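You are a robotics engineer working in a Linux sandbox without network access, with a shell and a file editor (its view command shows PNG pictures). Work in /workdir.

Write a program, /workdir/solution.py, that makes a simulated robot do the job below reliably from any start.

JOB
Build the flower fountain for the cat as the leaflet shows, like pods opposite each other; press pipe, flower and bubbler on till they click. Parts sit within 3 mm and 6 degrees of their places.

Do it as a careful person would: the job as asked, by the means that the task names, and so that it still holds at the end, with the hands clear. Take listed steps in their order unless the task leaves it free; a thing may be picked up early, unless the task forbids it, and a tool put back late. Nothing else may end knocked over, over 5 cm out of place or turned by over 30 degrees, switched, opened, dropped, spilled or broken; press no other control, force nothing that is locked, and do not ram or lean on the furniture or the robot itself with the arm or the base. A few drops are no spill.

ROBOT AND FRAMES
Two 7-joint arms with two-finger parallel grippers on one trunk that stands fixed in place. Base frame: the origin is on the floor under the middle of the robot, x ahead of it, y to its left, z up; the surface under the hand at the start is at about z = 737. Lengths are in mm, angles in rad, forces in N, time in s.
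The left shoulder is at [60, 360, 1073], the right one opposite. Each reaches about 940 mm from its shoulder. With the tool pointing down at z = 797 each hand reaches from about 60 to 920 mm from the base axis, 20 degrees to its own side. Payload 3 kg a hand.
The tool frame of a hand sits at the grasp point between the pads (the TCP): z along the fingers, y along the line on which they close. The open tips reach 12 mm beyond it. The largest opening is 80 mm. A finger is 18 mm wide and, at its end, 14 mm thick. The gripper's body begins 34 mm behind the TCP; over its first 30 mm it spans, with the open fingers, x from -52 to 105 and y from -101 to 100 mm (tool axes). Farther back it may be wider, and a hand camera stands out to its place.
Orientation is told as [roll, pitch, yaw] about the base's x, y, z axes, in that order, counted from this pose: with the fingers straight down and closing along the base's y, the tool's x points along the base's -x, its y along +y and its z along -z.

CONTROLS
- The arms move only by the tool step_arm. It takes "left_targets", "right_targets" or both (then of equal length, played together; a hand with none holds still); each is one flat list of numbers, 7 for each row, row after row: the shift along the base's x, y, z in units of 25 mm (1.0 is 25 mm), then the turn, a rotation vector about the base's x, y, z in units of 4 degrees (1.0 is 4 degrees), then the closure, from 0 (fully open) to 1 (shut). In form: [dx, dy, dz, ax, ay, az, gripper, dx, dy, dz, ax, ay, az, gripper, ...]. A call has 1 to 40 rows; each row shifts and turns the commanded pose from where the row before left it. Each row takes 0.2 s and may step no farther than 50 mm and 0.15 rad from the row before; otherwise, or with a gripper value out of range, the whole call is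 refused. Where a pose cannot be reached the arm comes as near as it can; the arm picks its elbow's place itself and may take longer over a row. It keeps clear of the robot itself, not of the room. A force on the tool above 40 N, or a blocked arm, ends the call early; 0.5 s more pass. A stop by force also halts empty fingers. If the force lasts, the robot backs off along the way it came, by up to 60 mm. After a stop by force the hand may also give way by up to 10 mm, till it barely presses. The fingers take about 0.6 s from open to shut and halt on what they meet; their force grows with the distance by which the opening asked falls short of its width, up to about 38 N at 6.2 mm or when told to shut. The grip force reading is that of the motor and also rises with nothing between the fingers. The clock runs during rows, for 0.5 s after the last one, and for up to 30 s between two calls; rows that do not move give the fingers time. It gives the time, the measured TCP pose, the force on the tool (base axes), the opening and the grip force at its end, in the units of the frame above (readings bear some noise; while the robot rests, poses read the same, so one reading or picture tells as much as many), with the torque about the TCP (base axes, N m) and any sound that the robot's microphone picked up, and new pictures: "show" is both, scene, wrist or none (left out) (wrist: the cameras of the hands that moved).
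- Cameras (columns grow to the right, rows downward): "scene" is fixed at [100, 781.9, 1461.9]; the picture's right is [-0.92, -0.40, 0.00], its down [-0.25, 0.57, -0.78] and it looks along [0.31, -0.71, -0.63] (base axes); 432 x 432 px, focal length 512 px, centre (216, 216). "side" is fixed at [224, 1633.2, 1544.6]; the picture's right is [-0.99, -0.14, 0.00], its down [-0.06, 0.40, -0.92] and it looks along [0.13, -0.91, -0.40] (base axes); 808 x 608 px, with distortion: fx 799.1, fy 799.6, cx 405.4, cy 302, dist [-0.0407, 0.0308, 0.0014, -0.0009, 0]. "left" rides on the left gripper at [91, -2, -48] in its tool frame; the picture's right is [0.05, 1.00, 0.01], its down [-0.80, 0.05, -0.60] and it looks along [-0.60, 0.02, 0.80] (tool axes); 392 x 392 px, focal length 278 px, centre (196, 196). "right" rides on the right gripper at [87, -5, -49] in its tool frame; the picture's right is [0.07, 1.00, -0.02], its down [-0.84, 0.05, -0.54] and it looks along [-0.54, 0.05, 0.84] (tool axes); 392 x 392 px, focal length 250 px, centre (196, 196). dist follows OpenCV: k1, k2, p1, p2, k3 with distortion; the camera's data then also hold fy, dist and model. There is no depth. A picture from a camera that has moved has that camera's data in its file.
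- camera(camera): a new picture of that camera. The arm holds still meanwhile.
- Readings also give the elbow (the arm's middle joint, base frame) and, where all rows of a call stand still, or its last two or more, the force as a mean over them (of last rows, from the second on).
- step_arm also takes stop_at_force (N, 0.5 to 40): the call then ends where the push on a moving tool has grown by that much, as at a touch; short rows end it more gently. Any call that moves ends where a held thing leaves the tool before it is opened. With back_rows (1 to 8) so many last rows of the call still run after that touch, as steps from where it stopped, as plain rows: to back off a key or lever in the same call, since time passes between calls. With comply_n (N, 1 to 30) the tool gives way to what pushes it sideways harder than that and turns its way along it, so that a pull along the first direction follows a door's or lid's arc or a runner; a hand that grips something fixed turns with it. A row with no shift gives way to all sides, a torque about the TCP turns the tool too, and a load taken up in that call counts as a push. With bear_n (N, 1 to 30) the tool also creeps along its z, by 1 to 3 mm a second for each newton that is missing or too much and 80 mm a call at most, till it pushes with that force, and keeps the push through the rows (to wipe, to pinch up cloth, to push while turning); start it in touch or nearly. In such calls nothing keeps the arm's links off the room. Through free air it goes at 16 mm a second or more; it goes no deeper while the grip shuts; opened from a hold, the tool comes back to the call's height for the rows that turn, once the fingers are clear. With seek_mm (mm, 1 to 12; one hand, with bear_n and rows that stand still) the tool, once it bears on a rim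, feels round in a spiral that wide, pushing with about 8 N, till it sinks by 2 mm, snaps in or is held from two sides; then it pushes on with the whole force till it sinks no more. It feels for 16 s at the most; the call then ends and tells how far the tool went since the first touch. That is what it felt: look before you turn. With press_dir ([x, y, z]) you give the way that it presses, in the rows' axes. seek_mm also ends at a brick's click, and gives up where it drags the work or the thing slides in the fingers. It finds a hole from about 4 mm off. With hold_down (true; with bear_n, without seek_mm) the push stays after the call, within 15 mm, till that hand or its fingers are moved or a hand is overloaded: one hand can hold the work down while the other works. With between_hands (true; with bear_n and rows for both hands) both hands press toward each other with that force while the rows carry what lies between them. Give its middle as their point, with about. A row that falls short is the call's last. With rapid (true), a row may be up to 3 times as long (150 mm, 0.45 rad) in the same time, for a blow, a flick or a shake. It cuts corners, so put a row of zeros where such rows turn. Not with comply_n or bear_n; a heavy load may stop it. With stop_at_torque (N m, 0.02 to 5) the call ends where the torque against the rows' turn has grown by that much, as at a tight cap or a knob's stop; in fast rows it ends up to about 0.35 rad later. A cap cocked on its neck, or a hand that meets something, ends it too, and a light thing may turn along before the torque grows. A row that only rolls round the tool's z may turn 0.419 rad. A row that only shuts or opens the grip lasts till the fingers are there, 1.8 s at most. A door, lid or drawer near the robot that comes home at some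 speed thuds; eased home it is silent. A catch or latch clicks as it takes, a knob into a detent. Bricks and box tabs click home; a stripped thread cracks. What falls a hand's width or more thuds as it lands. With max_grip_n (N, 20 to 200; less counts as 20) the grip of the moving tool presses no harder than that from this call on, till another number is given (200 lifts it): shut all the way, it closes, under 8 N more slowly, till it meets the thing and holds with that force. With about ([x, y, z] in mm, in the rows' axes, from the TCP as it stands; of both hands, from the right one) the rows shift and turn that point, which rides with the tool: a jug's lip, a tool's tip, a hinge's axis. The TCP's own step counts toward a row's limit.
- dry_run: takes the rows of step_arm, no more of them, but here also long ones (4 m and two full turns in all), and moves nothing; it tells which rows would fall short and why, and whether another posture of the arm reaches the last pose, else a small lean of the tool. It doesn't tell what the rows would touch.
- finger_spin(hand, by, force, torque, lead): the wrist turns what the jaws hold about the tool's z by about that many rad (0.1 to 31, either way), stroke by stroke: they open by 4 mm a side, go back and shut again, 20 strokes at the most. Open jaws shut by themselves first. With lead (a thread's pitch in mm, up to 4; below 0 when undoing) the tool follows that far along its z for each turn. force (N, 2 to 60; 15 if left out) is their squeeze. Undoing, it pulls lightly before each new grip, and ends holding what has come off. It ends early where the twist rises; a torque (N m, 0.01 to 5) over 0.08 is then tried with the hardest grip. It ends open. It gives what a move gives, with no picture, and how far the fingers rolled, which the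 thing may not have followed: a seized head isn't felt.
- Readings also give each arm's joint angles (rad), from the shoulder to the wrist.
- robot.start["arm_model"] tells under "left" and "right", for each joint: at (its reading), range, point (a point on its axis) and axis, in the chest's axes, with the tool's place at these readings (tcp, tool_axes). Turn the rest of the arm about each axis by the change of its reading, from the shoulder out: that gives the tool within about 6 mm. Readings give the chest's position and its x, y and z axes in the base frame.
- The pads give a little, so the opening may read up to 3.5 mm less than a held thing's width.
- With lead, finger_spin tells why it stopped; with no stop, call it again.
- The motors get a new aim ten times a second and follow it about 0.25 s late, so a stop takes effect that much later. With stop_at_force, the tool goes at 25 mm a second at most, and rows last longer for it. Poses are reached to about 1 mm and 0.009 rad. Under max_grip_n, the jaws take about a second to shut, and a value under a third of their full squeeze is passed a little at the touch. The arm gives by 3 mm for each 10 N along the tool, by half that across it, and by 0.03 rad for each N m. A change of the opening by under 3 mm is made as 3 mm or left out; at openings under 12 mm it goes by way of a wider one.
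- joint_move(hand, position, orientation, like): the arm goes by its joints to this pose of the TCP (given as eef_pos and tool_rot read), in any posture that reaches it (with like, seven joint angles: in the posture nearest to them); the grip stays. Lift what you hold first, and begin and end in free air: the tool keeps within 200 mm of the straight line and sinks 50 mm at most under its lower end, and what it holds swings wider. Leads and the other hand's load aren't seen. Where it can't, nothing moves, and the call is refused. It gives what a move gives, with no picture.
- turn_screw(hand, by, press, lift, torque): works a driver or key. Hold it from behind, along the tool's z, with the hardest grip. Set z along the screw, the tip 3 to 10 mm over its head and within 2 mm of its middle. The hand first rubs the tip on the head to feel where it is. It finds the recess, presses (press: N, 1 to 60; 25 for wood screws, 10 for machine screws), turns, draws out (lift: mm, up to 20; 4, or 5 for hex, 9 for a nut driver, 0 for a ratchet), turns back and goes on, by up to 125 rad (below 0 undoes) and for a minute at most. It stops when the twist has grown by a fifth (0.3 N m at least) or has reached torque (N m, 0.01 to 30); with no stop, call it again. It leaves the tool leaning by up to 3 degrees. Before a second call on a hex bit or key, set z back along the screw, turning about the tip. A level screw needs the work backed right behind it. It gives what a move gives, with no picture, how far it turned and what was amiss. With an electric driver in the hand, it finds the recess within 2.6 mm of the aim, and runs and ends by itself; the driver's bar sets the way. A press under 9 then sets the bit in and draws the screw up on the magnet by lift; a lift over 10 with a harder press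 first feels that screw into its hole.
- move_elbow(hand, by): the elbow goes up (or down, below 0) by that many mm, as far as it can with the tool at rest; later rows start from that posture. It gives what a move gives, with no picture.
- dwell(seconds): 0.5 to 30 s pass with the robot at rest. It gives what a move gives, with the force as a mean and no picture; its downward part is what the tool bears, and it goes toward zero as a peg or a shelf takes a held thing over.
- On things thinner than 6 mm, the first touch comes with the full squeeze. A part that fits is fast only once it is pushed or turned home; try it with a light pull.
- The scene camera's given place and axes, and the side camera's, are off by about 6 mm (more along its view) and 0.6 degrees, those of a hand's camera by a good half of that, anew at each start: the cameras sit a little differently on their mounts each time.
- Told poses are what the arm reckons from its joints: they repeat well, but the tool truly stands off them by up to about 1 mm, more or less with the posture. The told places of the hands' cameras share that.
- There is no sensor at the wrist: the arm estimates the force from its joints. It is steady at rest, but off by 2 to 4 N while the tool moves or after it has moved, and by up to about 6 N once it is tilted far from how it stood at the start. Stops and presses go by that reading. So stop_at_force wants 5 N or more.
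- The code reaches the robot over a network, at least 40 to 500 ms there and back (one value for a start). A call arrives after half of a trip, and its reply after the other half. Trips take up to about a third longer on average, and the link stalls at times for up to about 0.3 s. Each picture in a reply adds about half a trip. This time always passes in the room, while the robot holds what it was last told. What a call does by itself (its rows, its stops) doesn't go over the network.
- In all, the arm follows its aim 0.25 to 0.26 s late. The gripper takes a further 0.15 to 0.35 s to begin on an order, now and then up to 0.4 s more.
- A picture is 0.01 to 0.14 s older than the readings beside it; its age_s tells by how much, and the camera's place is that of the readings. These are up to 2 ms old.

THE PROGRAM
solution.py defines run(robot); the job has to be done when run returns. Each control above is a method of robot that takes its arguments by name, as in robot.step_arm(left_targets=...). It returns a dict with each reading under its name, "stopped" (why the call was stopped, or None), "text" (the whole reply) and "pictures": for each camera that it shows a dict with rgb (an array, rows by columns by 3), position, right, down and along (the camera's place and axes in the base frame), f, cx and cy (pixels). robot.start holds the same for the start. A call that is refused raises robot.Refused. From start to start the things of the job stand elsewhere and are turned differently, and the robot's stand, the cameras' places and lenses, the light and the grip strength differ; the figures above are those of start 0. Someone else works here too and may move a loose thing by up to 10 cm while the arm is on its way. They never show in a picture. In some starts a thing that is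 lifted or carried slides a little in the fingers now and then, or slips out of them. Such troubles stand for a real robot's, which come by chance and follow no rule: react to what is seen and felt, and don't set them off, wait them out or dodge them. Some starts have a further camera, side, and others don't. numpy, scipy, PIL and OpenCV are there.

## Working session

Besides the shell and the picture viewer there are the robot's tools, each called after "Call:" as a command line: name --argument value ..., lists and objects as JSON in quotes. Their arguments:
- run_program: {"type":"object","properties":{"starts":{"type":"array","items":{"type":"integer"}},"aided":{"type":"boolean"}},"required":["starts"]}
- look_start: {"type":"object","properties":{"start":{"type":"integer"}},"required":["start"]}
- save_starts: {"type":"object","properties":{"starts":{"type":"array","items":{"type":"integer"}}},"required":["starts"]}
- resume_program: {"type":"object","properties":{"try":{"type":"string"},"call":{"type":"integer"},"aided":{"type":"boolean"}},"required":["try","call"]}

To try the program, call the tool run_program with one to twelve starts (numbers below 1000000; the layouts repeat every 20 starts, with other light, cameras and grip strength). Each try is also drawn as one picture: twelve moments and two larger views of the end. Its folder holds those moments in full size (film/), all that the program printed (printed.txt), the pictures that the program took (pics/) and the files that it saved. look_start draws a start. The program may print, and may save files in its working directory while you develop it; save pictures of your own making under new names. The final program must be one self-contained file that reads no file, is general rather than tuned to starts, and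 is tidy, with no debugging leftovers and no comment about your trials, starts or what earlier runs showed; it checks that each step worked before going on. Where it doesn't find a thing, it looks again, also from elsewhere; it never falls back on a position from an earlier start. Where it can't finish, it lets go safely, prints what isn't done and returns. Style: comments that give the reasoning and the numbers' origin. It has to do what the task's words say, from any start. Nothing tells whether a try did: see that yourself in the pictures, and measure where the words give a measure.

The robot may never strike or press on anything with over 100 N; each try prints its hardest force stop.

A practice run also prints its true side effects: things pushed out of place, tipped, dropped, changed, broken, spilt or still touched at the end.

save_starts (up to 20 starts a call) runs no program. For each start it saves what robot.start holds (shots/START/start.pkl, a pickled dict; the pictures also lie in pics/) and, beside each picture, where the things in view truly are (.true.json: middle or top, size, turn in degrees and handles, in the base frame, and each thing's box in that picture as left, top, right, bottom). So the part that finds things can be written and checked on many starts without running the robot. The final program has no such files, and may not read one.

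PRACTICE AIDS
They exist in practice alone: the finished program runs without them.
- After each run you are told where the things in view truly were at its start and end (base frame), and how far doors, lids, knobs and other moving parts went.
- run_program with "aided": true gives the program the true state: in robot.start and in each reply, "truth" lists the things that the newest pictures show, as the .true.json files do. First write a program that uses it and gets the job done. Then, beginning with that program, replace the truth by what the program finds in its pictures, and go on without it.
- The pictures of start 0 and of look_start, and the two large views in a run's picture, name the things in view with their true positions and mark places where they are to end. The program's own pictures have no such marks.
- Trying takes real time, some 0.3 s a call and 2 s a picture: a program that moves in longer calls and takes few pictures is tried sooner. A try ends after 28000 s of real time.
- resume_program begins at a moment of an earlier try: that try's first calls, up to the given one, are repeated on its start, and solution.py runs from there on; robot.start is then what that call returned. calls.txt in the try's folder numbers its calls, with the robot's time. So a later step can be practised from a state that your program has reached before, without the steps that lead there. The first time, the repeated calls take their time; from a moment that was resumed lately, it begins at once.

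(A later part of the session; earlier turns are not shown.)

```bash
cd /workdir && cat src/10_parts.py src/20_vision.py
```

```text
"""Builds the cat's flower fountain in the order of its leaflet.

The hand cameras are first calibrated on the basin. Then, part by part: look at
the fountain, look at the part, grip it, check how it sits in the fingers, feel
it into its seat, and look whether it is there. Lengths are in mm, angles in rad.
"""
import copy
import functools
import itertools
import math
import re
from dataclasses import dataclass, field, replace

import cv2
import numpy as np
from scipy.optimize import least_squares
from scipy.spatial import ConvexHull
from scipy.spatial.transform import Rotation

TURN = 2 * math.pi
DEG = math.pi / 180
UP = np.array([0.0, 0.0, 1.0])


class Setback(Exception):
    """A step did not work out; it may be tried again after a new look."""

    def __init__(self, message, upset=None):
        super().__init__(message)
        self.upset = upset      # a part that may have fallen over, as it was last known


# ---------------------------------------------------------------- geometry

def frame(at=(0, 0, 0), yaw=0.0, pitch=0.0, spin=0.0):
    """A 4 x 4 pose: spun about its own z, pitched about y, then turned about z."""
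    pose = np.eye(4)
    pose[:3, :3] = Rotation.from_euler("ZYZ", [yaw, pitch, spin]).as_matrix()
    pose[:3, 3] = at
    return pose


def moved(pose, points):
    return points @ pose[:3, :3].T + pose[:3, 3]


def wrapped(angle, period=TURN):
    return (angle + period / 2) % period - period / 2


def unit(vectors):
    return vectors / np.maximum(np.linalg.norm(vectors, axis=-1, keepdims=True), 1e-9)


def heading(angle):
    return np.array([math.cos(angle), math.sin(angle), 0.0])


def turns(count, first=0.0):
    return first + np.arange(count) * TURN / count


def lathed(*profile, sides=32):
    """Corners of a convex turned body, from the (radius, height) pairs of its profile."""
    return np.array([r * heading(a) + z * UP for r, z in profile for a in turns(sides)])


def block(xs, ys, zs):
    return np.array([(x, y, z) for x in xs for y in ys for z in zs], float)


def cushion(half_x, half_y, height, rounding):
    """Corners of a block with rounded edges."""
    core = block((-half_x, half_x), (-half_y, half_y), (0, height))
    octant = unit(block((0, 1), (0, 1), (0, 1))[1:])
    return np.vstack([c + np.sign(c - core.mean(0)) * rounding * (octant - 1) for c in core])


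def wall(inner, outer, low, high, pieces=24):
    """A round wall, cut into convex pieces."""
    return [np.array([r * heading(a + step) + z * UP for r in (inner, outer)
                      for z in (low, high) for step in (0, TURN / pieces)])
            for a in turns(pieces)]


def rosette(count, middle, length, width, low, high):
    """Leaves or petals: flat ovals round the axis, the first one along x."""
    oval = lathed((1, low), (1, high), sides=16) * [length / 2, width / 2, 1] + [middle, 0, 0]
    return [moved(frame(yaw=a), oval) for a in turns(count)]


# A mark is a row of: point on a crisp edge, the edge's direction (anticlockwise
# from above), and whether the inner side is the lighter one.
LIGHT, DARK, EITHER = 1, -1, 0


def circle_marks(radius, height, inside, count=48, at=(0, 0, 0)):
    return np.array([[*(radius * heading(a) + height * UP + at), *heading(a + TURN / 4), inside]
                     for a in turns(count)])


def oblong_marks(x0, x1, half_width, height, inside, spacing=3.5):
    corners = block((x0, x1), (-half_width, half_width), (height,))[[0, 2, 3, 1]]
    rows = []
    for start, end in zip(corners, np.roll(corners, -1, axis=0)):
        length = np.linalg.norm(end - start)
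        along = (end - start) / length
        for s in np.linspace(3, length - 3, int(length / spacing)):
            rows.append([*(start + s * along), *along, inside])
    return np.array(rows)


# ------------------------------------------------------------------- parts
# Sizes are those of the kit, measured in calibrated close-ups. Each part's
# origin is the middle of its foot, with z up as it sits in the fountain.

@dataclass(eq=False)
class Kind:
    name: str
    tint: tuple                 # warmth, greenness, and lightness against the table
    solids: list                # convex pieces, as arrays of corners
    marks: list = field(default_factory=list)
    symmetry: int = 0           # it looks the same this often in a turn; 0 if round
    keyed: bool = False         # its seat takes it at those turns only
    reversible: bool = False    # it is the same upside down
    seat: float = 0.0           # height of its foot over the table when built in
    entry: float = 0.0          # height of its foot where it first meets its guide
    clicks: bool = False
    tip_height: float = 0.0     # of the fingertips over its foot: clear of its seat's rim
    grip_width: float = 0.0
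    grip_sides: int = 24        # the fingers can close on it at this many turns
    leans: tuple = (0, 15, -15, 30, 45)     # of the hand against its axis, degrees
    fallen: float = 90.0        # its tilt when it lies on its side, degrees
    fallen_tint: tuple = None   # if it is glossy: it then mirrors the lamps, not the table

    def __post_init__(self):
        self.marks = np.vstack(self.marks) if self.marks else np.zeros((0, 7))
        self.corners = np.vstack(self.solids)
        self.faces = [np.unique(ConvexHull(s).equations.round(5), axis=0) for s in self.solids]
        self.radius = np.hypot(*self.corners[:, :2].T).max()
        self.height = self.corners[:, 2].max()


WHITE, WOOD = (0.1, 0.1, 0.25), (0.55, 0.2, 0.0)
FOAM_BAY = 36.8         # from the basin's middle to that of a foam bay
CUPS = [48 * heading(a) for a in turns(4, TURN / 8)]    # in the carrier
PIPE_TOP = 132          # over the table, once the pipe is on the pump
PIPE_PLATE = 8          # thickness of the plate on which the pipe is laid out

BASIN = Kind(
    "basin", (-0.25, 0.4, -0.1),
    wall(80, 86, 0, 52) + [lathed((80, 0), (80, 6)), block((-50.8, 50.8), (-22, 22), (6, 13.6))],
    [circle_marks(85.5, 51.5, EITHER, 80), circle_marks(79.6, 50.7, DARK, 80),
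     oblong_marks(-50.8, 50.8, 22, 14.2, LIGHT), oblong_marks(-22.5, 22.5, 17.5, 13, DARK),
     oblong_marks(27.3, 46.3, 17.5, 13, DARK), oblong_marks(-46.3, -27.3, 17.5, 13, DARK)],
    symmetry=2)
PUMP = Kind(
    "pump", (0.1, 0.05, -1.0),
    [cushion(21.8, 16.8, 29.8, 2), lathed((5, 30), (5, 40.5), (3.8, 42))],
    symmetry=2, keyed=True, seat=6, entry=14.6, tip_height=12, grip_width=34, grip_sides=2)
FOAM = Kind(
    "foam block", (-1.0, 0.2, -0.3), [cushion(9, 17, 28.2, 2)], reversible=True,
    symmetry=2, keyed=True, seat=6, entry=14.6, tip_height=11.5, grip_width=34, grip_sides=2)
PIPE = Kind(
    "pipe", (0.2, 0.1, -0.35),
    [lathed((7.85, 0), (7.85, 85.3), (7.2, 86)), lathed((6, 86), (6, 95), (5, 96))],
    [circle_marks(3.3, 96, DARK, 24)],
    seat=36, entry=48, clicks=True, tip_height=64, grip_width=16, fallen_tint=(0.03, 0.06, -0.05))
# The pipe comes 54 mm out of the seated carrier's hub, more than fits under the
# palm, so the hand leans far enough for the pipe to pass on the camera's side.
CARRIER = Kind(
    "filter carrier", WHITE,
    wall(81.6, 85, 7, 34) + [lathed((79, 0), (82, 7), (82, 10)), lathed((15, 10), (15, 33))]
    + [cup + lathed((24, 10), (24, 18)) for cup in CUPS],
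    [circle_marks(8.7, 33.3, DARK), circle_marks(15, 33, EITHER),
     circle_marks(85.1, 33.5, LIGHT, 80)]
    + [circle_marks(20.6, 17, DARK, 32, cup) for cup in CUPS]
    + [circle_marks(24, 18.7, LIGHT, 32, cup) for cup in CUPS],
    symmetry=4, seat=45, entry=PIPE_TOP, tip_height=16, grip_width=30, grip_sides=4, leans=(43,))
POD = dict(solids=[lathed((18.8, 0), (19.9, 1), (19.9, 21), (18.8, 22))],
           seat=55, entry=64, tip_height=11.5, grip_width=40, reversible=True)
CHARCOAL = Kind("charcoal pod", (0.2, 0.1, -0.7), **POD)
RESIN = Kind("resin pod", (1.1, -0.05, 0.0), **POD)
DISH = Kind(
    "drinking dish", WHITE,
    wall(85, 89, 7, 20) + [lathed((80, 0), (85, 7), (85, 10)), lathed((14, 10), (14, 30))],
    [circle_marks(8.6, 30, DARK), circle_marks(85.5, 19.8, DARK, 80),
     circle_marks(89, 20, LIGHT, 80)]
    + [circle_marks(2, 10.1, DARK, 8, 68 * heading(a)) for a in turns(24)],
    symmetry=24, seat=72, entry=PIPE_TOP, tip_height=19, grip_width=28, leans=(0, 15, 30, 40))
COLLAR = Kind(
    "leaf collar", (0.05, 1.3, -0.6), [lathed((12.5, 0), (12.5, 17))] + rosette(5, 18.8, 17, 12.3, 5, 7.4),
    [circle_marks(8.4, 17, DARK), circle_marks(12.5, 17, LIGHT)],
    symmetry=5, seat=102, entry=PIPE_TOP, tip_height=10, grip_width=25, grip_sides=20)
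FLOWER = Kind(
    "flower", (0.35, -0.6, 0.1), [lathed((11, 0), (11, 22))] + rosette(8, 18.3, 18.3, 12.4, 17.2, 19.7),
    [circle_marks(6.2, 21, DARK), circle_marks(11, 22, LIGHT)],
    symmetry=8, seat=122, entry=PIPE_TOP, clicks=True, tip_height=7, grip_width=55, grip_sides=8,
    fallen=48)
BUBBLER = Kind(
    "bubbler", (1.25, 0.95, 0.0),
    [lathed((5, 0), (6, 1), (6, 7.5)), lathed((10.5, 7.5), (10.5, 16.5), (7.5, 20), (3, 21.2))],
    [circle_marks(5.3, 0, EITHER, 32)],
    seat=136, entry=144, clicks=True, tip_height=11.2, grip_width=21)

BOWLS = (BASIN, CARRIER, DISH)      # large, and known by their marks alone
# The leaflet's panels 2 to 9.
STEPS = [PUMP, FOAM, FOAM, PIPE, CARRIER, CHARCOAL, RESIN, CHARCOAL, RESIN,
         DISH, COLLAR, FLOWER, BUBBLER]

# The leaflet's stand: a wedge whose front edge lies on the table along y.
LEAFLET = Kind("leaflet", WHITE, [np.array(
    [(x, y, z) for y in (-210, 210) for x, z in ((0, 0), (193, 0), (186, 265))], float)])


@dataclass(eq=False)
class Thing:
    kind: Kind
    pose: np.ndarray

    @property
    def foot(self):
        return self.pose[:3, 3]

    @property
    def middle(self):
        return moved(self.pose, UP * self.kind.height / 2)

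    @property
    def yaw(self):
        return math.atan2(self.pose[1, 0], self.pose[0, 0])

    @property
    def tilt(self):
        return math.acos(np.clip(self.pose[2, 2], -1, 1))

    @property
    def level(self):
        return math.sin(self.tilt) < 0.05

    @property
    def tint(self):
        lies = self.kind.fallen_tint and self.tilt > 45 * DEG
        return np.array(self.kind.fallen_tint if lies else self.kind.tint)

    @property
    def corners(self):
        return moved(self.pose, self.kind.corners)

    @property
    def solids(self):
        return [moved(self.pose, solid) for solid in self.kind.solids]

    def shifted(self, shift):
        return Thing(self.kind, frame(shift) @ self.pose)

    def turned(self, angle):
        """About the vertical through its middle."""
        return Thing(self.kind, frame(self.middle, angle) @ frame(-self.middle) @ self.pose)


def resting(kind, point, tilt=0.0, spin=0.0):
    """A part that stands or lies on a level floor, with its middle over that point of it."""
    thing = Thing(kind, frame(pitch=tilt * DEG, spin=spin * DEG))
    return thing.shifted(point - [*thing.middle[:2], thing.corners[:, 2].min()])


# ------------------------------------------------------------------ vision
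# Colour only proposes places. A thing counts as seen, and is measured, where the
# edges of its model fall on edges in the pictures.

def tints(rgb):
    """Warmth, greenness and lightness. They are logarithms, so that a difference
    between two places depends neither on the exposure nor on a colour cast."""
    return np.log(np.maximum(rgb, 0) + 10) @ np.float32([[1, 0, -1], [-1, 2, -1], [1 / 3] * 3]).T


def hidden(points, eye, things):
    """Which of the points have one of the things between them and the eye."""
    rays = unit(eye - points)
    result = np.zeros(len(points), bool)
    for thing in things:
        passing = np.linalg.norm(np.cross(thing.middle - points, rays), axis=1)
        if not (passing < math.hypot(thing.kind.radius, thing.kind.height / 2)).any():
            continue
        starts, ways = moved(np.linalg.inv(thing.pose), points), rays @ thing.pose[:3, :3]
        for faces in thing.kind.faces:
            rates = ways @ faces[:, :3].T + 1e-9
            crossings = -(starts @ faces[:, :3].T + faces[:, 3] + 0.6) / rates    # grazing is free
            enters = np.where(rates < 0, crossings, 0).max(1)
            result |= np.where(rates > 0, crossings, np.inf).min(1) > np.maximum(enters, 2)
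    return result


class View:
    """A picture of a hand's camera."""

    def __init__(self, picture, arm):
        self.arm = arm
        self.told = np.eye(4)
        self.told[:3] = np.transpose([picture[key] for key in ("right", "down", "along", "position")])
        self.focal = picture["f"]
        self.centre = np.array([picture["cx"], picture["cy"]]) - 0.5
        self.rgb = cv2.GaussianBlur(np.float32(picture["rgb"]), (0, 0), 0.6)
        self.hues = tints(cv2.GaussianBlur(self.rgb, (0, 0), 1.0))[..., :2].copy()
        self.size = np.array(self.rgb.shape[1::-1])
        solids = [block(*box) for box in finger_boxes(arm.width)]
        solids = [solid + 2.5 * np.sign(solid - solid.mean(0)) for solid in solids]
        self.fingers = Thing(Kind("fingers", WHITE, solids), arm.pose)

    def halved(self):
        """The picture at half its size, for a rough search."""
        half = copy.copy(self)
        half.rgb, half.hues = cv2.pyrDown(self.rgb), cv2.pyrDown(self.hues)
        half.focal, half.centre, half.size = self.focal / 2, self.centre / 2, self.size // 2
        return half

    @property
    def pose(self):
        return self.told @ self.arm.mount_error

    @property
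    def eye(self):
        return self.pose[:3, 3]

    def pixels(self, points):
        pose = self.pose
        local = (points - pose[:3, 3]) @ pose[:3, :3]
        return self.centre + self.focal * local[..., :2] / np.maximum(local[..., 2:], 5)

    def frames(self, points):
        pixels = self.pixels(points)
        return ((pixels > 4) & (pixels < self.size - 5)).all(-1)

    def mask(self, things):
        mask = np.zeros(self.size[::-1], np.uint8)
        for solid in (solid for thing in things for solid in thing.solids):
            outline = cv2.convexHull(np.int32(self.pixels(solid) * 8))
            cv2.fillConvexPoly(mask, outline, 1, shift=3)
        return mask

    def outline(self, thing):
        """Points 2.5 px apart on the thing's silhouette, and its direction there."""
        points, ways = [], []
        for solid in thing.solids:
            pixels = np.float32(self.pixels(solid))
            order = cv2.convexHull(pixels, clockwise=True, returnPoints=False).ravel()
            order = np.append(order, order[0])
            run = np.append(0, np.cumsum(np.linalg.norm(np.diff(pixels[order], axis=0), axis=1)))
            stations = np.arange(1, run[-1], max(2.5, run[-1] / 300))
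            points.append(np.transpose([np.interp(stations, run, c) for c in solid[order].T]))
            ways.append(unit(np.diff(solid[order], axis=0))[np.searchsorted(run, stations) - 1])
        points, ways = np.vstack(points), np.vstack(ways)
        beside = np.clip(self.pixels(points) + 2 * self.normals(points, ways), 0, self.size - 1)
< truncated lines 355-432 >
...lf.view.pixels(moved(pose, self.points)) - self.found) * self.normals).sum(1)
        return self.grades * misses / (1 + (misses / self.tolerance) ** 2) ** 0.3


def edge_grades(views, thing, others):
    """From 0 to 1 for each point on the thing's visible edges, whether the pictures show it."""
    matches = [Match(view, thing, others, 1.5) for view in views]
    return np.hstack([[]] + [m.grades / (1 + (m.offsets / 1.3) ** 4) for m in matches])


def support(views, thing, others=()):
    """The share of the thing's edges that the pictures show; 0 if too little of it is in view."""
    grades = edge_grades(views, thing, others)
    return float(grades.sum() / max(len(grades), 20))


def likeliest(views, guesses, others, margin):
    """The guess with the most edges shown, less those missing. A later one must lead by the margin."""
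    grades = [edge_grades(views, guess, others) for guess in guesses]
    most = max(20, *map(len, grades))
    return guesses[np.argmax([(g - 0.4).sum() / most - margin * rank for rank, g in enumerate(grades)])]


def fitted(views, thing, spread, others=(), axes=None, reaches=(4, 2.5, 1.5)):
    """The thing, moved till its edges fit. spread: the doubt in each part of a nudge, 0 if fixed."""
    axes = frame(thing.middle) if axes is None else axes
    freedoms = np.diag(spread)[np.flatnonzero(spread)]
    start, change = thing.pose, np.zeros(len(freedoms))
    for reach in reaches:
        matches = [Match(view, thing, others, reach) for view in views]

        def misses(trial):
            pose = nudge(trial @ freedoms, axes) @ start
            return np.hstack([trial] + [match.misses(pose) for match in matches])

        change = least_squares(misses, change, method="lm", xtol=1e-3, ftol=1e-4).x
        thing = Thing(thing.kind, nudge(change @ freedoms, axes) @ start)
    return thing


def scanned(views, poses, shifts, others=()):
    """Of these poses of a thing, each tried at all these shifts, the one that fits best."""
    best, best_score = poses[0], 0
    for thing in poses:
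        total, count = 0, 20
        for view in views:
            points, normals, steps = (a[::len(a) // 90 + 1] for a in view.edges(thing, others))
            if len(points):
                total += view.contrast(view.pixels(points[:, None] + shifts), normals, steps)[1].sum(0)
                count += len(points)
        if np.max(total) / count > best_score:
            best_score = np.max(total) / count
            best = thing.shifted(shifts[np.argmax(total)])
    return best


def spun(thing, step):
    """The thing at every turn about the vertical that looks different, that many mm apart."""
    period = TURN / (thing.kind.symmetry or math.inf) if thing.level else TURN
    size = np.linalg.norm((thing.corners - thing.middle)[:, :2], axis=1).max()
    angles = np.linspace(0, period, max(1, math.ceil(period * min(size, 60) / step)), endpoint=False)
    return [thing.turned(wrapped(angle, period or TURN)) for angle in angles]


def located(views, thing, within, others=(), doubt_z=0.0):
    """The thing as the pictures have it, up to that far from where it is thought to be."""
    step = 1.5 * math.dist(views[0].eye, thing.middle) / views[0].focal

    def shifts(reach):
        across, heights = (np.linspace(-far, far, 2 * round(far / apart) + 1)
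                           for far, apart in ((reach, step), (doubt_z, 3 * step)))
        return block(across, across, heights)

    if thing.kind in BOWLS:         # a rim shows the place at any turn
        thing, within = scanned(views, [thing], shifts(within), others), 4
    thing = scanned(views, spun(thing, 2 * step), shifts(within), others)
    turning = 0.2 if thing.kind.symmetry or not thing.level else 0
    return fitted(views, thing, (5, 5, doubt_z, 0, 0, turning), others)


def sighted(view, thing, others):
    """The thing as one close picture has it. That tells its direction well and its
    distance badly, so it keeps the height that it had."""
    if thing.level:
        seen = located([view], thing, 12, others, doubt_z=3)
    else:       # a search at all turns could swap its ends
        seen = fitted([view], thing, (5, 5, 3, 0, 0, 0.2), others)
    if support([view], seen, others) < 0.52:
        raise Setback(f"the {thing.kind.name} is not where it was")
    sight = seen.middle - view.eye
    return seen.shifted(sight * (thing.middle[2] - seen.middle[2]) / sight[2])


def tumbled(views, thing, others):
    """The thing as the pictures have it, whichever way it stands, leans or lies."""
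    kind, rough = thing.kind, [view.halved() for view in views]
    tilts = np.linspace(0, 180, 2 * math.ceil(math.hypot(kind.radius, kind.height / 2) / 8) + 1)
    spins = np.degrees(turns(4 if kind.keyed else 2)) / kind.symmetry if kind.symmetry else [0]
    lies = [(tilt, spin) for tilt in tilts[1:] for spin in spins if tilt <= 90 or not kind.reversible]
    shapes = [resting(kind, np.zeros(3), *lie) for lie in [(0, 0)] + ([] if kind in BOWLS else lies)]
    shapes = [shape.shifted(thing.middle - shape.middle) for shape in shapes]
    guesses = [located(views if shape.level else rough, shape, 12, others, 12) for shape in shapes]
    free = (5, 5, 5, 0.3, 0.3, 0.3)
    leaning = [fitted(views, fitted(rough, guess, free, others), free, others) for guess in [thing] + guesses]
    level = [guess for guess in guesses if guess.level]
    seen = likeliest(views, [likeliest(views, poses, others, 0) for poses in (level, leaning)], others, 0.07)
    if kind.reversible and seen.tilt > 90 * DEG:
        seen.pose = seen.pose @ frame(UP * kind.height, pitch=math.pi)
    return seen


def best_views(views, thing, others=(), count=3):
    """The pictures that show most of the thing, the nearest first."""
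    corners = thing.corners[::len(thing.corners) // 40 + 1]

    def share(view):
        return np.mean(view.frames(corners) & ~hidden(corners, view.eye, [view.fingers, *others]))

    ranked = [(share(view) - math.dist(view.eye, thing.middle) / 2000, view) for view in views]
    return [view for merit, view in sorted(ranked, key=lambda r: -r[0])[:count] if merit > 0.2]


class Chart:
    """Several pictures laid over each other on level planes, to find a colour in."""
    CELL = 2.5
    XS, YS = np.arange(200, 1100, CELL), np.arange(-850, 850, CELL)
    WEIGHTS = np.float32([1, 1, 0.5])       # shade changes the lightness most

    def __init__(self, views, table, covered=(), bowl=None):
        """A chart of the table's top without the covered things, or of the inside of a bowl."""
        self.views, self.table, self.layers = views, table, []
        middle = (abs(self.YS) < 650)[:, None] & (abs(self.XS - 680) < 300)
        for view in views:
            free = np.float32(1 - cv2.dilate(view.mask([view.fingers, *covered]), np.ones((5, 5))))
            tint = tints(view.rgb)
            if bowl:
                free *= view.mask([bowl])
                ground = tint[free > 0]
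            else:
                seen = self.flattened(view, np.dstack([tint, free]), UP * table)[middle]
                ground = seen[(seen[:, 3] > 0.99) & (seen[:, 0] > 0.28), :3]    # any wood is warm
            if len(ground):
                ground = np.median(ground, axis=0)
                backdrop = bowl.tint if bowl else ground * [1, 1, 0]
                self.layers.append((view, backdrop, (tint - ground) * self.WEIGHTS, free))
        self.top = np.ones(middle.shape, np.uint8) if bowl else self.table_top()

    def table_top(self):
        """The hull of the wide patches where all pictures show the table's wood."""
        wooden = self.overlaid([np.float32(np.linalg.norm(steps, axis=-1) < 0.3)
                                for _, _, steps, _ in self.layers], [UP * self.table])
        wooden = cv2.morphologyEx(np.uint8(wooden > 0.8), cv2.MORPH_OPEN, np.ones((15, 15)))
        if wooden.any():
            cv2.fillConvexPoly(wooden, cv2.convexHull(cv2.findNonZero(wooden)), 1)
        return cv2.dilate(wooden, np.ones((15, 15)))

    def flattened(self, view, image, offset):
        """What the image has at that offset from each cell."""
        lens = np.array([[view.focal, 0, view.centre[0]], [0, view.focal, view.centre[1]], [0, 0, 1]])
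        cells = np.array([[self.CELL, 0, 0], [0, self.CELL, 0], offset + [self.XS[0], self.YS[0], 0] - view.eye])
        return cv2.warpPerspective(image, lens @ (cells @ view.pose[:3, :3]).T, (len(self.XS), len(self.YS)),
                                   flags=cv2.INTER_LINEAR | cv2.WARP_INVERSE_MAP)

    def overlaid(self, images, offsets):
        """The mean of an image for each picture, at those offsets from each cell."""
        total = np.zeros((len(self.YS), len(self.XS), 2), np.float32)
        for (view, _, _, free), image in zip(self.layers, images):
            for offset in offsets:
                total += self.flattened(view, np.dstack([image * free, free]), offset)
        return total[..., 0] / np.maximum(total[..., 1], len(offsets))

    def likeness(self, thing, offsets):
        """From 0 to 1, how much of the thing's colour the pictures have at those offsets from each cell."""
        images = []
        for _, backdrop, steps, _ in self.layers:
            step = np.float32(thing.tint - backdrop) * self.WEIGHTS
            along = steps @ step / (step @ step)
            image = np.clip(1.2 * along, 0, 1) * np.clip(3 * unit(steps) @ unit(step) - 1.3, 0, 1)
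            if thing.kind is RESIN:     # close to some woods in colour, but speckled
                speckle = cv2.blur(abs(steps[..., 2] - cv2.blur(steps[..., 2], (5, 5))), (3, 3))
                image = np.maximum(image, np.clip(12 * speckle - 0.2, 0, 0.6))
            images.append(image)
        return self.overlaid(images, offsets)

    @staticmethod
    def mean(likeness, stencil):
        return cv2.filter2D(likeness, -1, np.float32(stencil) / stencil.sum(), borderType=cv2.BORDER_REPLICATE)

    def proposals(self, thing, known, count, hints=()):
        """The thing, which is given at x = y = 0, at the free places where its colour stands out most.
        Places far from all the hints count for less."""
        kind = thing.kind
        beads = max(1, round(kind.height / kind.radius / 2))        # the pipe is a string of them
        likeness = self.likeness(
            thing, moved(thing.pose, np.outer((np.arange(beads) + 0.5) / beads, UP * kind.height)))
        # Closing fills in the pods' speckles and the gaps between petals.
        likeness = cv2.morphologyEx(likeness, cv2.MORPH_CLOSE, np.ones((5, 5)))
        size = math.ceil((kind.radius + 10) / self.CELL)
        y, x = np.mgrid[-size:size + 1, -size:size + 1] * self.CELL
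        ring = abs(np.hypot(x, y) - kind.radius - 6) < 4
        # The worst side counts, or the border of any large patch would stand out too.
        around = np.max([self.mean(likeness, ring & (side > 0)) for side in (x, -x, y, -y)], axis=0)
        merit = self.mean(likeness, np.clip(kind.radius + 1 - np.hypot(x, y), 0, 4)) - around
        if hints:
            away = np.min([np.hypot(self.XS - hint[0], self.YS[:, None] - hint[1]) for hint in hints], axis=0)
            merit -= np.minimum(away / 1500, 0.2)
        free = self.top.copy()

        def strike_off(point, radius):
            cell = np.round((point[:2] - [self.XS[0], self.YS[0]]) / self.CELL)
            cv2.circle(free, (int(cell[0]), int(cell[1])), round(radius / self.CELL), 0, -1)

        for other in known:
            strike_off(other.middle, other.kind.radius + 4)
        for _ in range(count):
            _, peak, _, (column, row) = cv2.minMaxLoc(merit, free)
            if peak < 0.05:
                return
            place = np.array([self.XS[column], self.YS[row], 0])
            strike_off(place, max(1.3 * kind.radius, 20))
            yield thing.shifted(place), peak

    def leaflet(self, basin):
        """The leaflet's stand: a white strip with wood before it and, unlike a wall, at both ends."""
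        likeness = self.likeness(Thing(LEAFLET, frame()), [UP * self.table])[::2, ::2]
        y, x = np.mgrid[-50:51, -50:51] * 2 * self.CELL
        xs, ys = np.meshgrid(self.XS[::2] - basin.foot[0], self.YS[::2] - basin.foot[1])
        behind_basin = np.uint8((xs > 0) & (np.hypot(xs, ys) < 420))
        trials = []
        for yaw in np.arange(-45, 46, 2.5) * DEG:       # it faces the robot, to be read
            ahead, aside = x * math.cos(yaw) + y * math.sin(yaw), y * math.cos(yaw) - x * math.sin(yaw)
            strip, before, left, right = (
                self.mean(likeness, (abs(ahead - a) < 12) & (abs(aside - b) < half))
                for a, b, half in ((14, 0, 208), (-14, 0, 208), (10, 230, 18), (10, -230, 18)))
            _, peak, _, (column, row) = cv2.minMaxLoc(strip - before - 0.4 * (left + right), behind_basin)
            trials.append((peak, frame((self.XS[2 * column], self.YS[2 * row], self.table), yaw)))
        pose = max(trials, key=lambda trial: trial[0])[1]
        shifts = block(np.arange(-8, 9, 2), np.arange(-40, 41, 2), (0,)) @ pose[:3, :3].T
        poses = [Thing(LEAFLET, pose @ frame(yaw=a * DEG)) for a in np.arange(-2, 2.1, 0.5)]
        return fitted(self.views, scanned(self.views, poses, shifts), (9, 9, 0, 0, 0, 0.1))


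def calibrate(arm, views, bowls):
    """Finds how the arm's camera truly sits, from pictures of the bowls, above all of the first, taken
    with the hand turned and leant in many ways. Returns the table's height, which comes out with it."""
    doubt = np.array([3, 3, 5, 0.4 * DEG, 0.4 * DEG, 0.4 * DEG])        # as the robot's data say
    sightings = [(view, index, located([view], bowl, 12, doubt_z=8))
                 for index, bowl in enumerate(bowls) for view in best_views(views, bowl, (), len(views))]

    def placed(trial):
        arm.mount_error = nudge(trial[:6] * doubt)
        return [Thing(bowl.kind, bowl.pose @ frame((x, y, trial[6]), turn * DEG))
                for bowl, (x, y, turn) in zip(bowls, trial[7:].reshape(-1, 3))]

    def misses(trial):
        things = placed(trial)
        return np.hstack([2 * trial[:6], 0.1 * trial[6:]]
                         + [match.misses(things[index].pose) for index, match in matches])

    best = np.zeros(7 + 3 * len(bowls))
    for reach in (12, 4, 2.5, 1.5):
        matches = [(index, Match(view, seen, (), min(reach, 2.5), reach)) for view, index, seen in sightings
                   if reach < 12 or support([view], seen) > 0.7]
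        best = least_squares(misses, best, ftol=1e-5).x
        sightings = [(view, index, placed(best)[index]) for view, index, _ in sightings]
    agreed = [support([view], seen) > 0.7 for view, index, seen in sightings if index == 0]
    if sum(agreed) < max(4, 0.7 * len(agreed)):
        arm.mount_error = np.eye(4)
        raise Setback(f"the {arm.name} camera's pictures don't agree with each other")
    return bowls[0].foot[2] + best[6]
```

```bash
cd /workdir && sed -n 85,170p src/20_vision.py
```

```text
            ways.append(unit(np.diff(solid[order], axis=0))[np.searchsorted(run, stations) - 1])
        points, ways = np.vstack(points), np.vstack(ways)
        beside = np.clip(self.pixels(points) + 2 * self.normals(points, ways), 0, self.size - 1)
        columns, rows = np.round(beside).astype(int).T
        outer = self.mask([thing])[rows, columns] == 0
        return points[outer], ways[outer]

    def normals(self, points, ways):
        """Outward normals, in the picture, of edges that run anticlockwise."""
        return unit(self.pixels(points + 0.1 * ways) - self.pixels(points))[:, ::-1] * [-1, 1]

    def edges(self, thing, others):
        """The thing's visible edges: points, normals, and the step in tint from outside to inside."""
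        kind = thing.kind
        over = moved(np.linalg.inv(thing.pose), self.eye)[2] - kind.marks[:, 2]
        marks = kind.marks[np.where(kind.marks[:, 2] > 0, over, -over) > 15]      # at 0: on its underside
        points, ways = moved(thing.pose, marks[:, :3]), marks[:, 3:6] @ thing.pose[:3, :3].T
        steps = marks[:, 6:] * UP
        if kind not in BOWLS:
            outline, along = self.outline(thing)
            points, ways = np.vstack([points, outline]), np.vstack([ways, along])
            steps = np.vstack([steps, np.tile(unit(thing.tint - WOOD), (len(outline), 1))])
        seen = self.frames(points)
        seen[seen] = ~hidden(points[seen], self.eye, [thing, self.fingers, *others])
        return points[seen], self.normals(points, ways)[seen], steps[seen]

    def contrast(self, pixels, normals, steps):
        """Across the edge at each pixel (a row of them for each normal): the difference in
        colour, and a grade from 0 to 1 for how clear it is and how like the expected step."""
        def sides(image, distance, interpolation):
            return (cv2.remap(image, np.float32(pixels + side * normals[:, None]), None, interpolation,
                              borderMode=cv2.BORDER_REPLICATE) for side in (-distance, distance))

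        inside, outside = sides(self.rgb, 0.8, cv2.INTER_CUBIC)
        difference = np.linalg.norm(inside - outside, axis=-1)
        level = np.linalg.norm(inside + outside, axis=-1) / 2 + 40
        relative = (difference / level) ** 2
        # The cameras blur hue more than lightness, so hue is taken farther from the edge.
        seen = np.dstack([np.subtract(*sides(self.hues, 2.0, cv2.INTER_LINEAR)),
                          (inside - outside).sum(-1) / level])
        alike = np.einsum("ijk,ik->ij", unit(seen), steps)
        alike[~steps.any(1)] = 1
        # The wood's grain stays under about 5 %.
        return difference, relative / (relative + 0.06 ** 2) * np.clip(0.6 + alike, 0.25, 1)

    def nearest_edges(self, pixels, normals, steps, reach):
        """For each pixel, how far out along its normal the best edge lies, and that edge's grade."""
        offsets = np.arange(-reach - 0.5, reach + 0.6, 0.5)
        difference, grade = self.contrast(
            pixels[:, None] + offsets[:, None] * normals[:, None], normals, steps)
        before, here, after = difference[:, :-2], difference[:, 1:-1], difference[:, 2:]
        grade = grade[:, 1:-1] * (here >= before) * (here > after)
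        peaks = offsets[1:-1] + 0.25 * (after - before) / np.maximum(2 * here - before - after, 1e-3)
        merit = grade ** 2 * np.sqrt(here) * np.exp(-0.5 * (offsets[1:-1] / reach) ** 2)
        best = np.arange(len(pixels)), merit.argmax(1)
        return np.clip(peaks[best], -reach, reach), grade[best]


def nudge(change, axes=np.eye(4)):
    """A small motion: a shift and a rotation vector, both in the given axes."""
    motion = frame(change[:3])
    motion[:3, :3] = Rotation.from_rotvec(change[3:]).as_matrix()
    return axes @ motion @ np.linalg.inv(axes)


class Match:
    """Where one picture has the edges of a thing's model."""

    def __init__(self, view, thing, others, reach, tolerance=None):
        self.view, self.tolerance = view, (tolerance or reach) / 3
        points, self.normals, steps = view.edges(thing, others)
        self.points = moved(np.linalg.inv(thing.pose), points)
        self.offsets = self.grades = np.zeros(0)
        pixels = view.pixels(points)
        if len(pixels):
            self.offsets, self.grades = view.nearest_edges(pixels, self.normals, steps, reach)
        self.found = pixels + self.offsets[:, None] * self.normals

    def misses(self, pose):
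        """With the thing in that pose, in px. Large ones are shrunk: they are other things' edges."""
        misses = ((self.view.pixels(moved(pose, self.points)) - self.found) * self.normals).sum(1)
        return self.grades * misses / (1 + (misses / self.tolerance) ** 2) ** 0.3


def edge_grades(views, thing, others):
    """From 0 to 1 for each point on the thing's visible edges, whether the pictures show it."""
```

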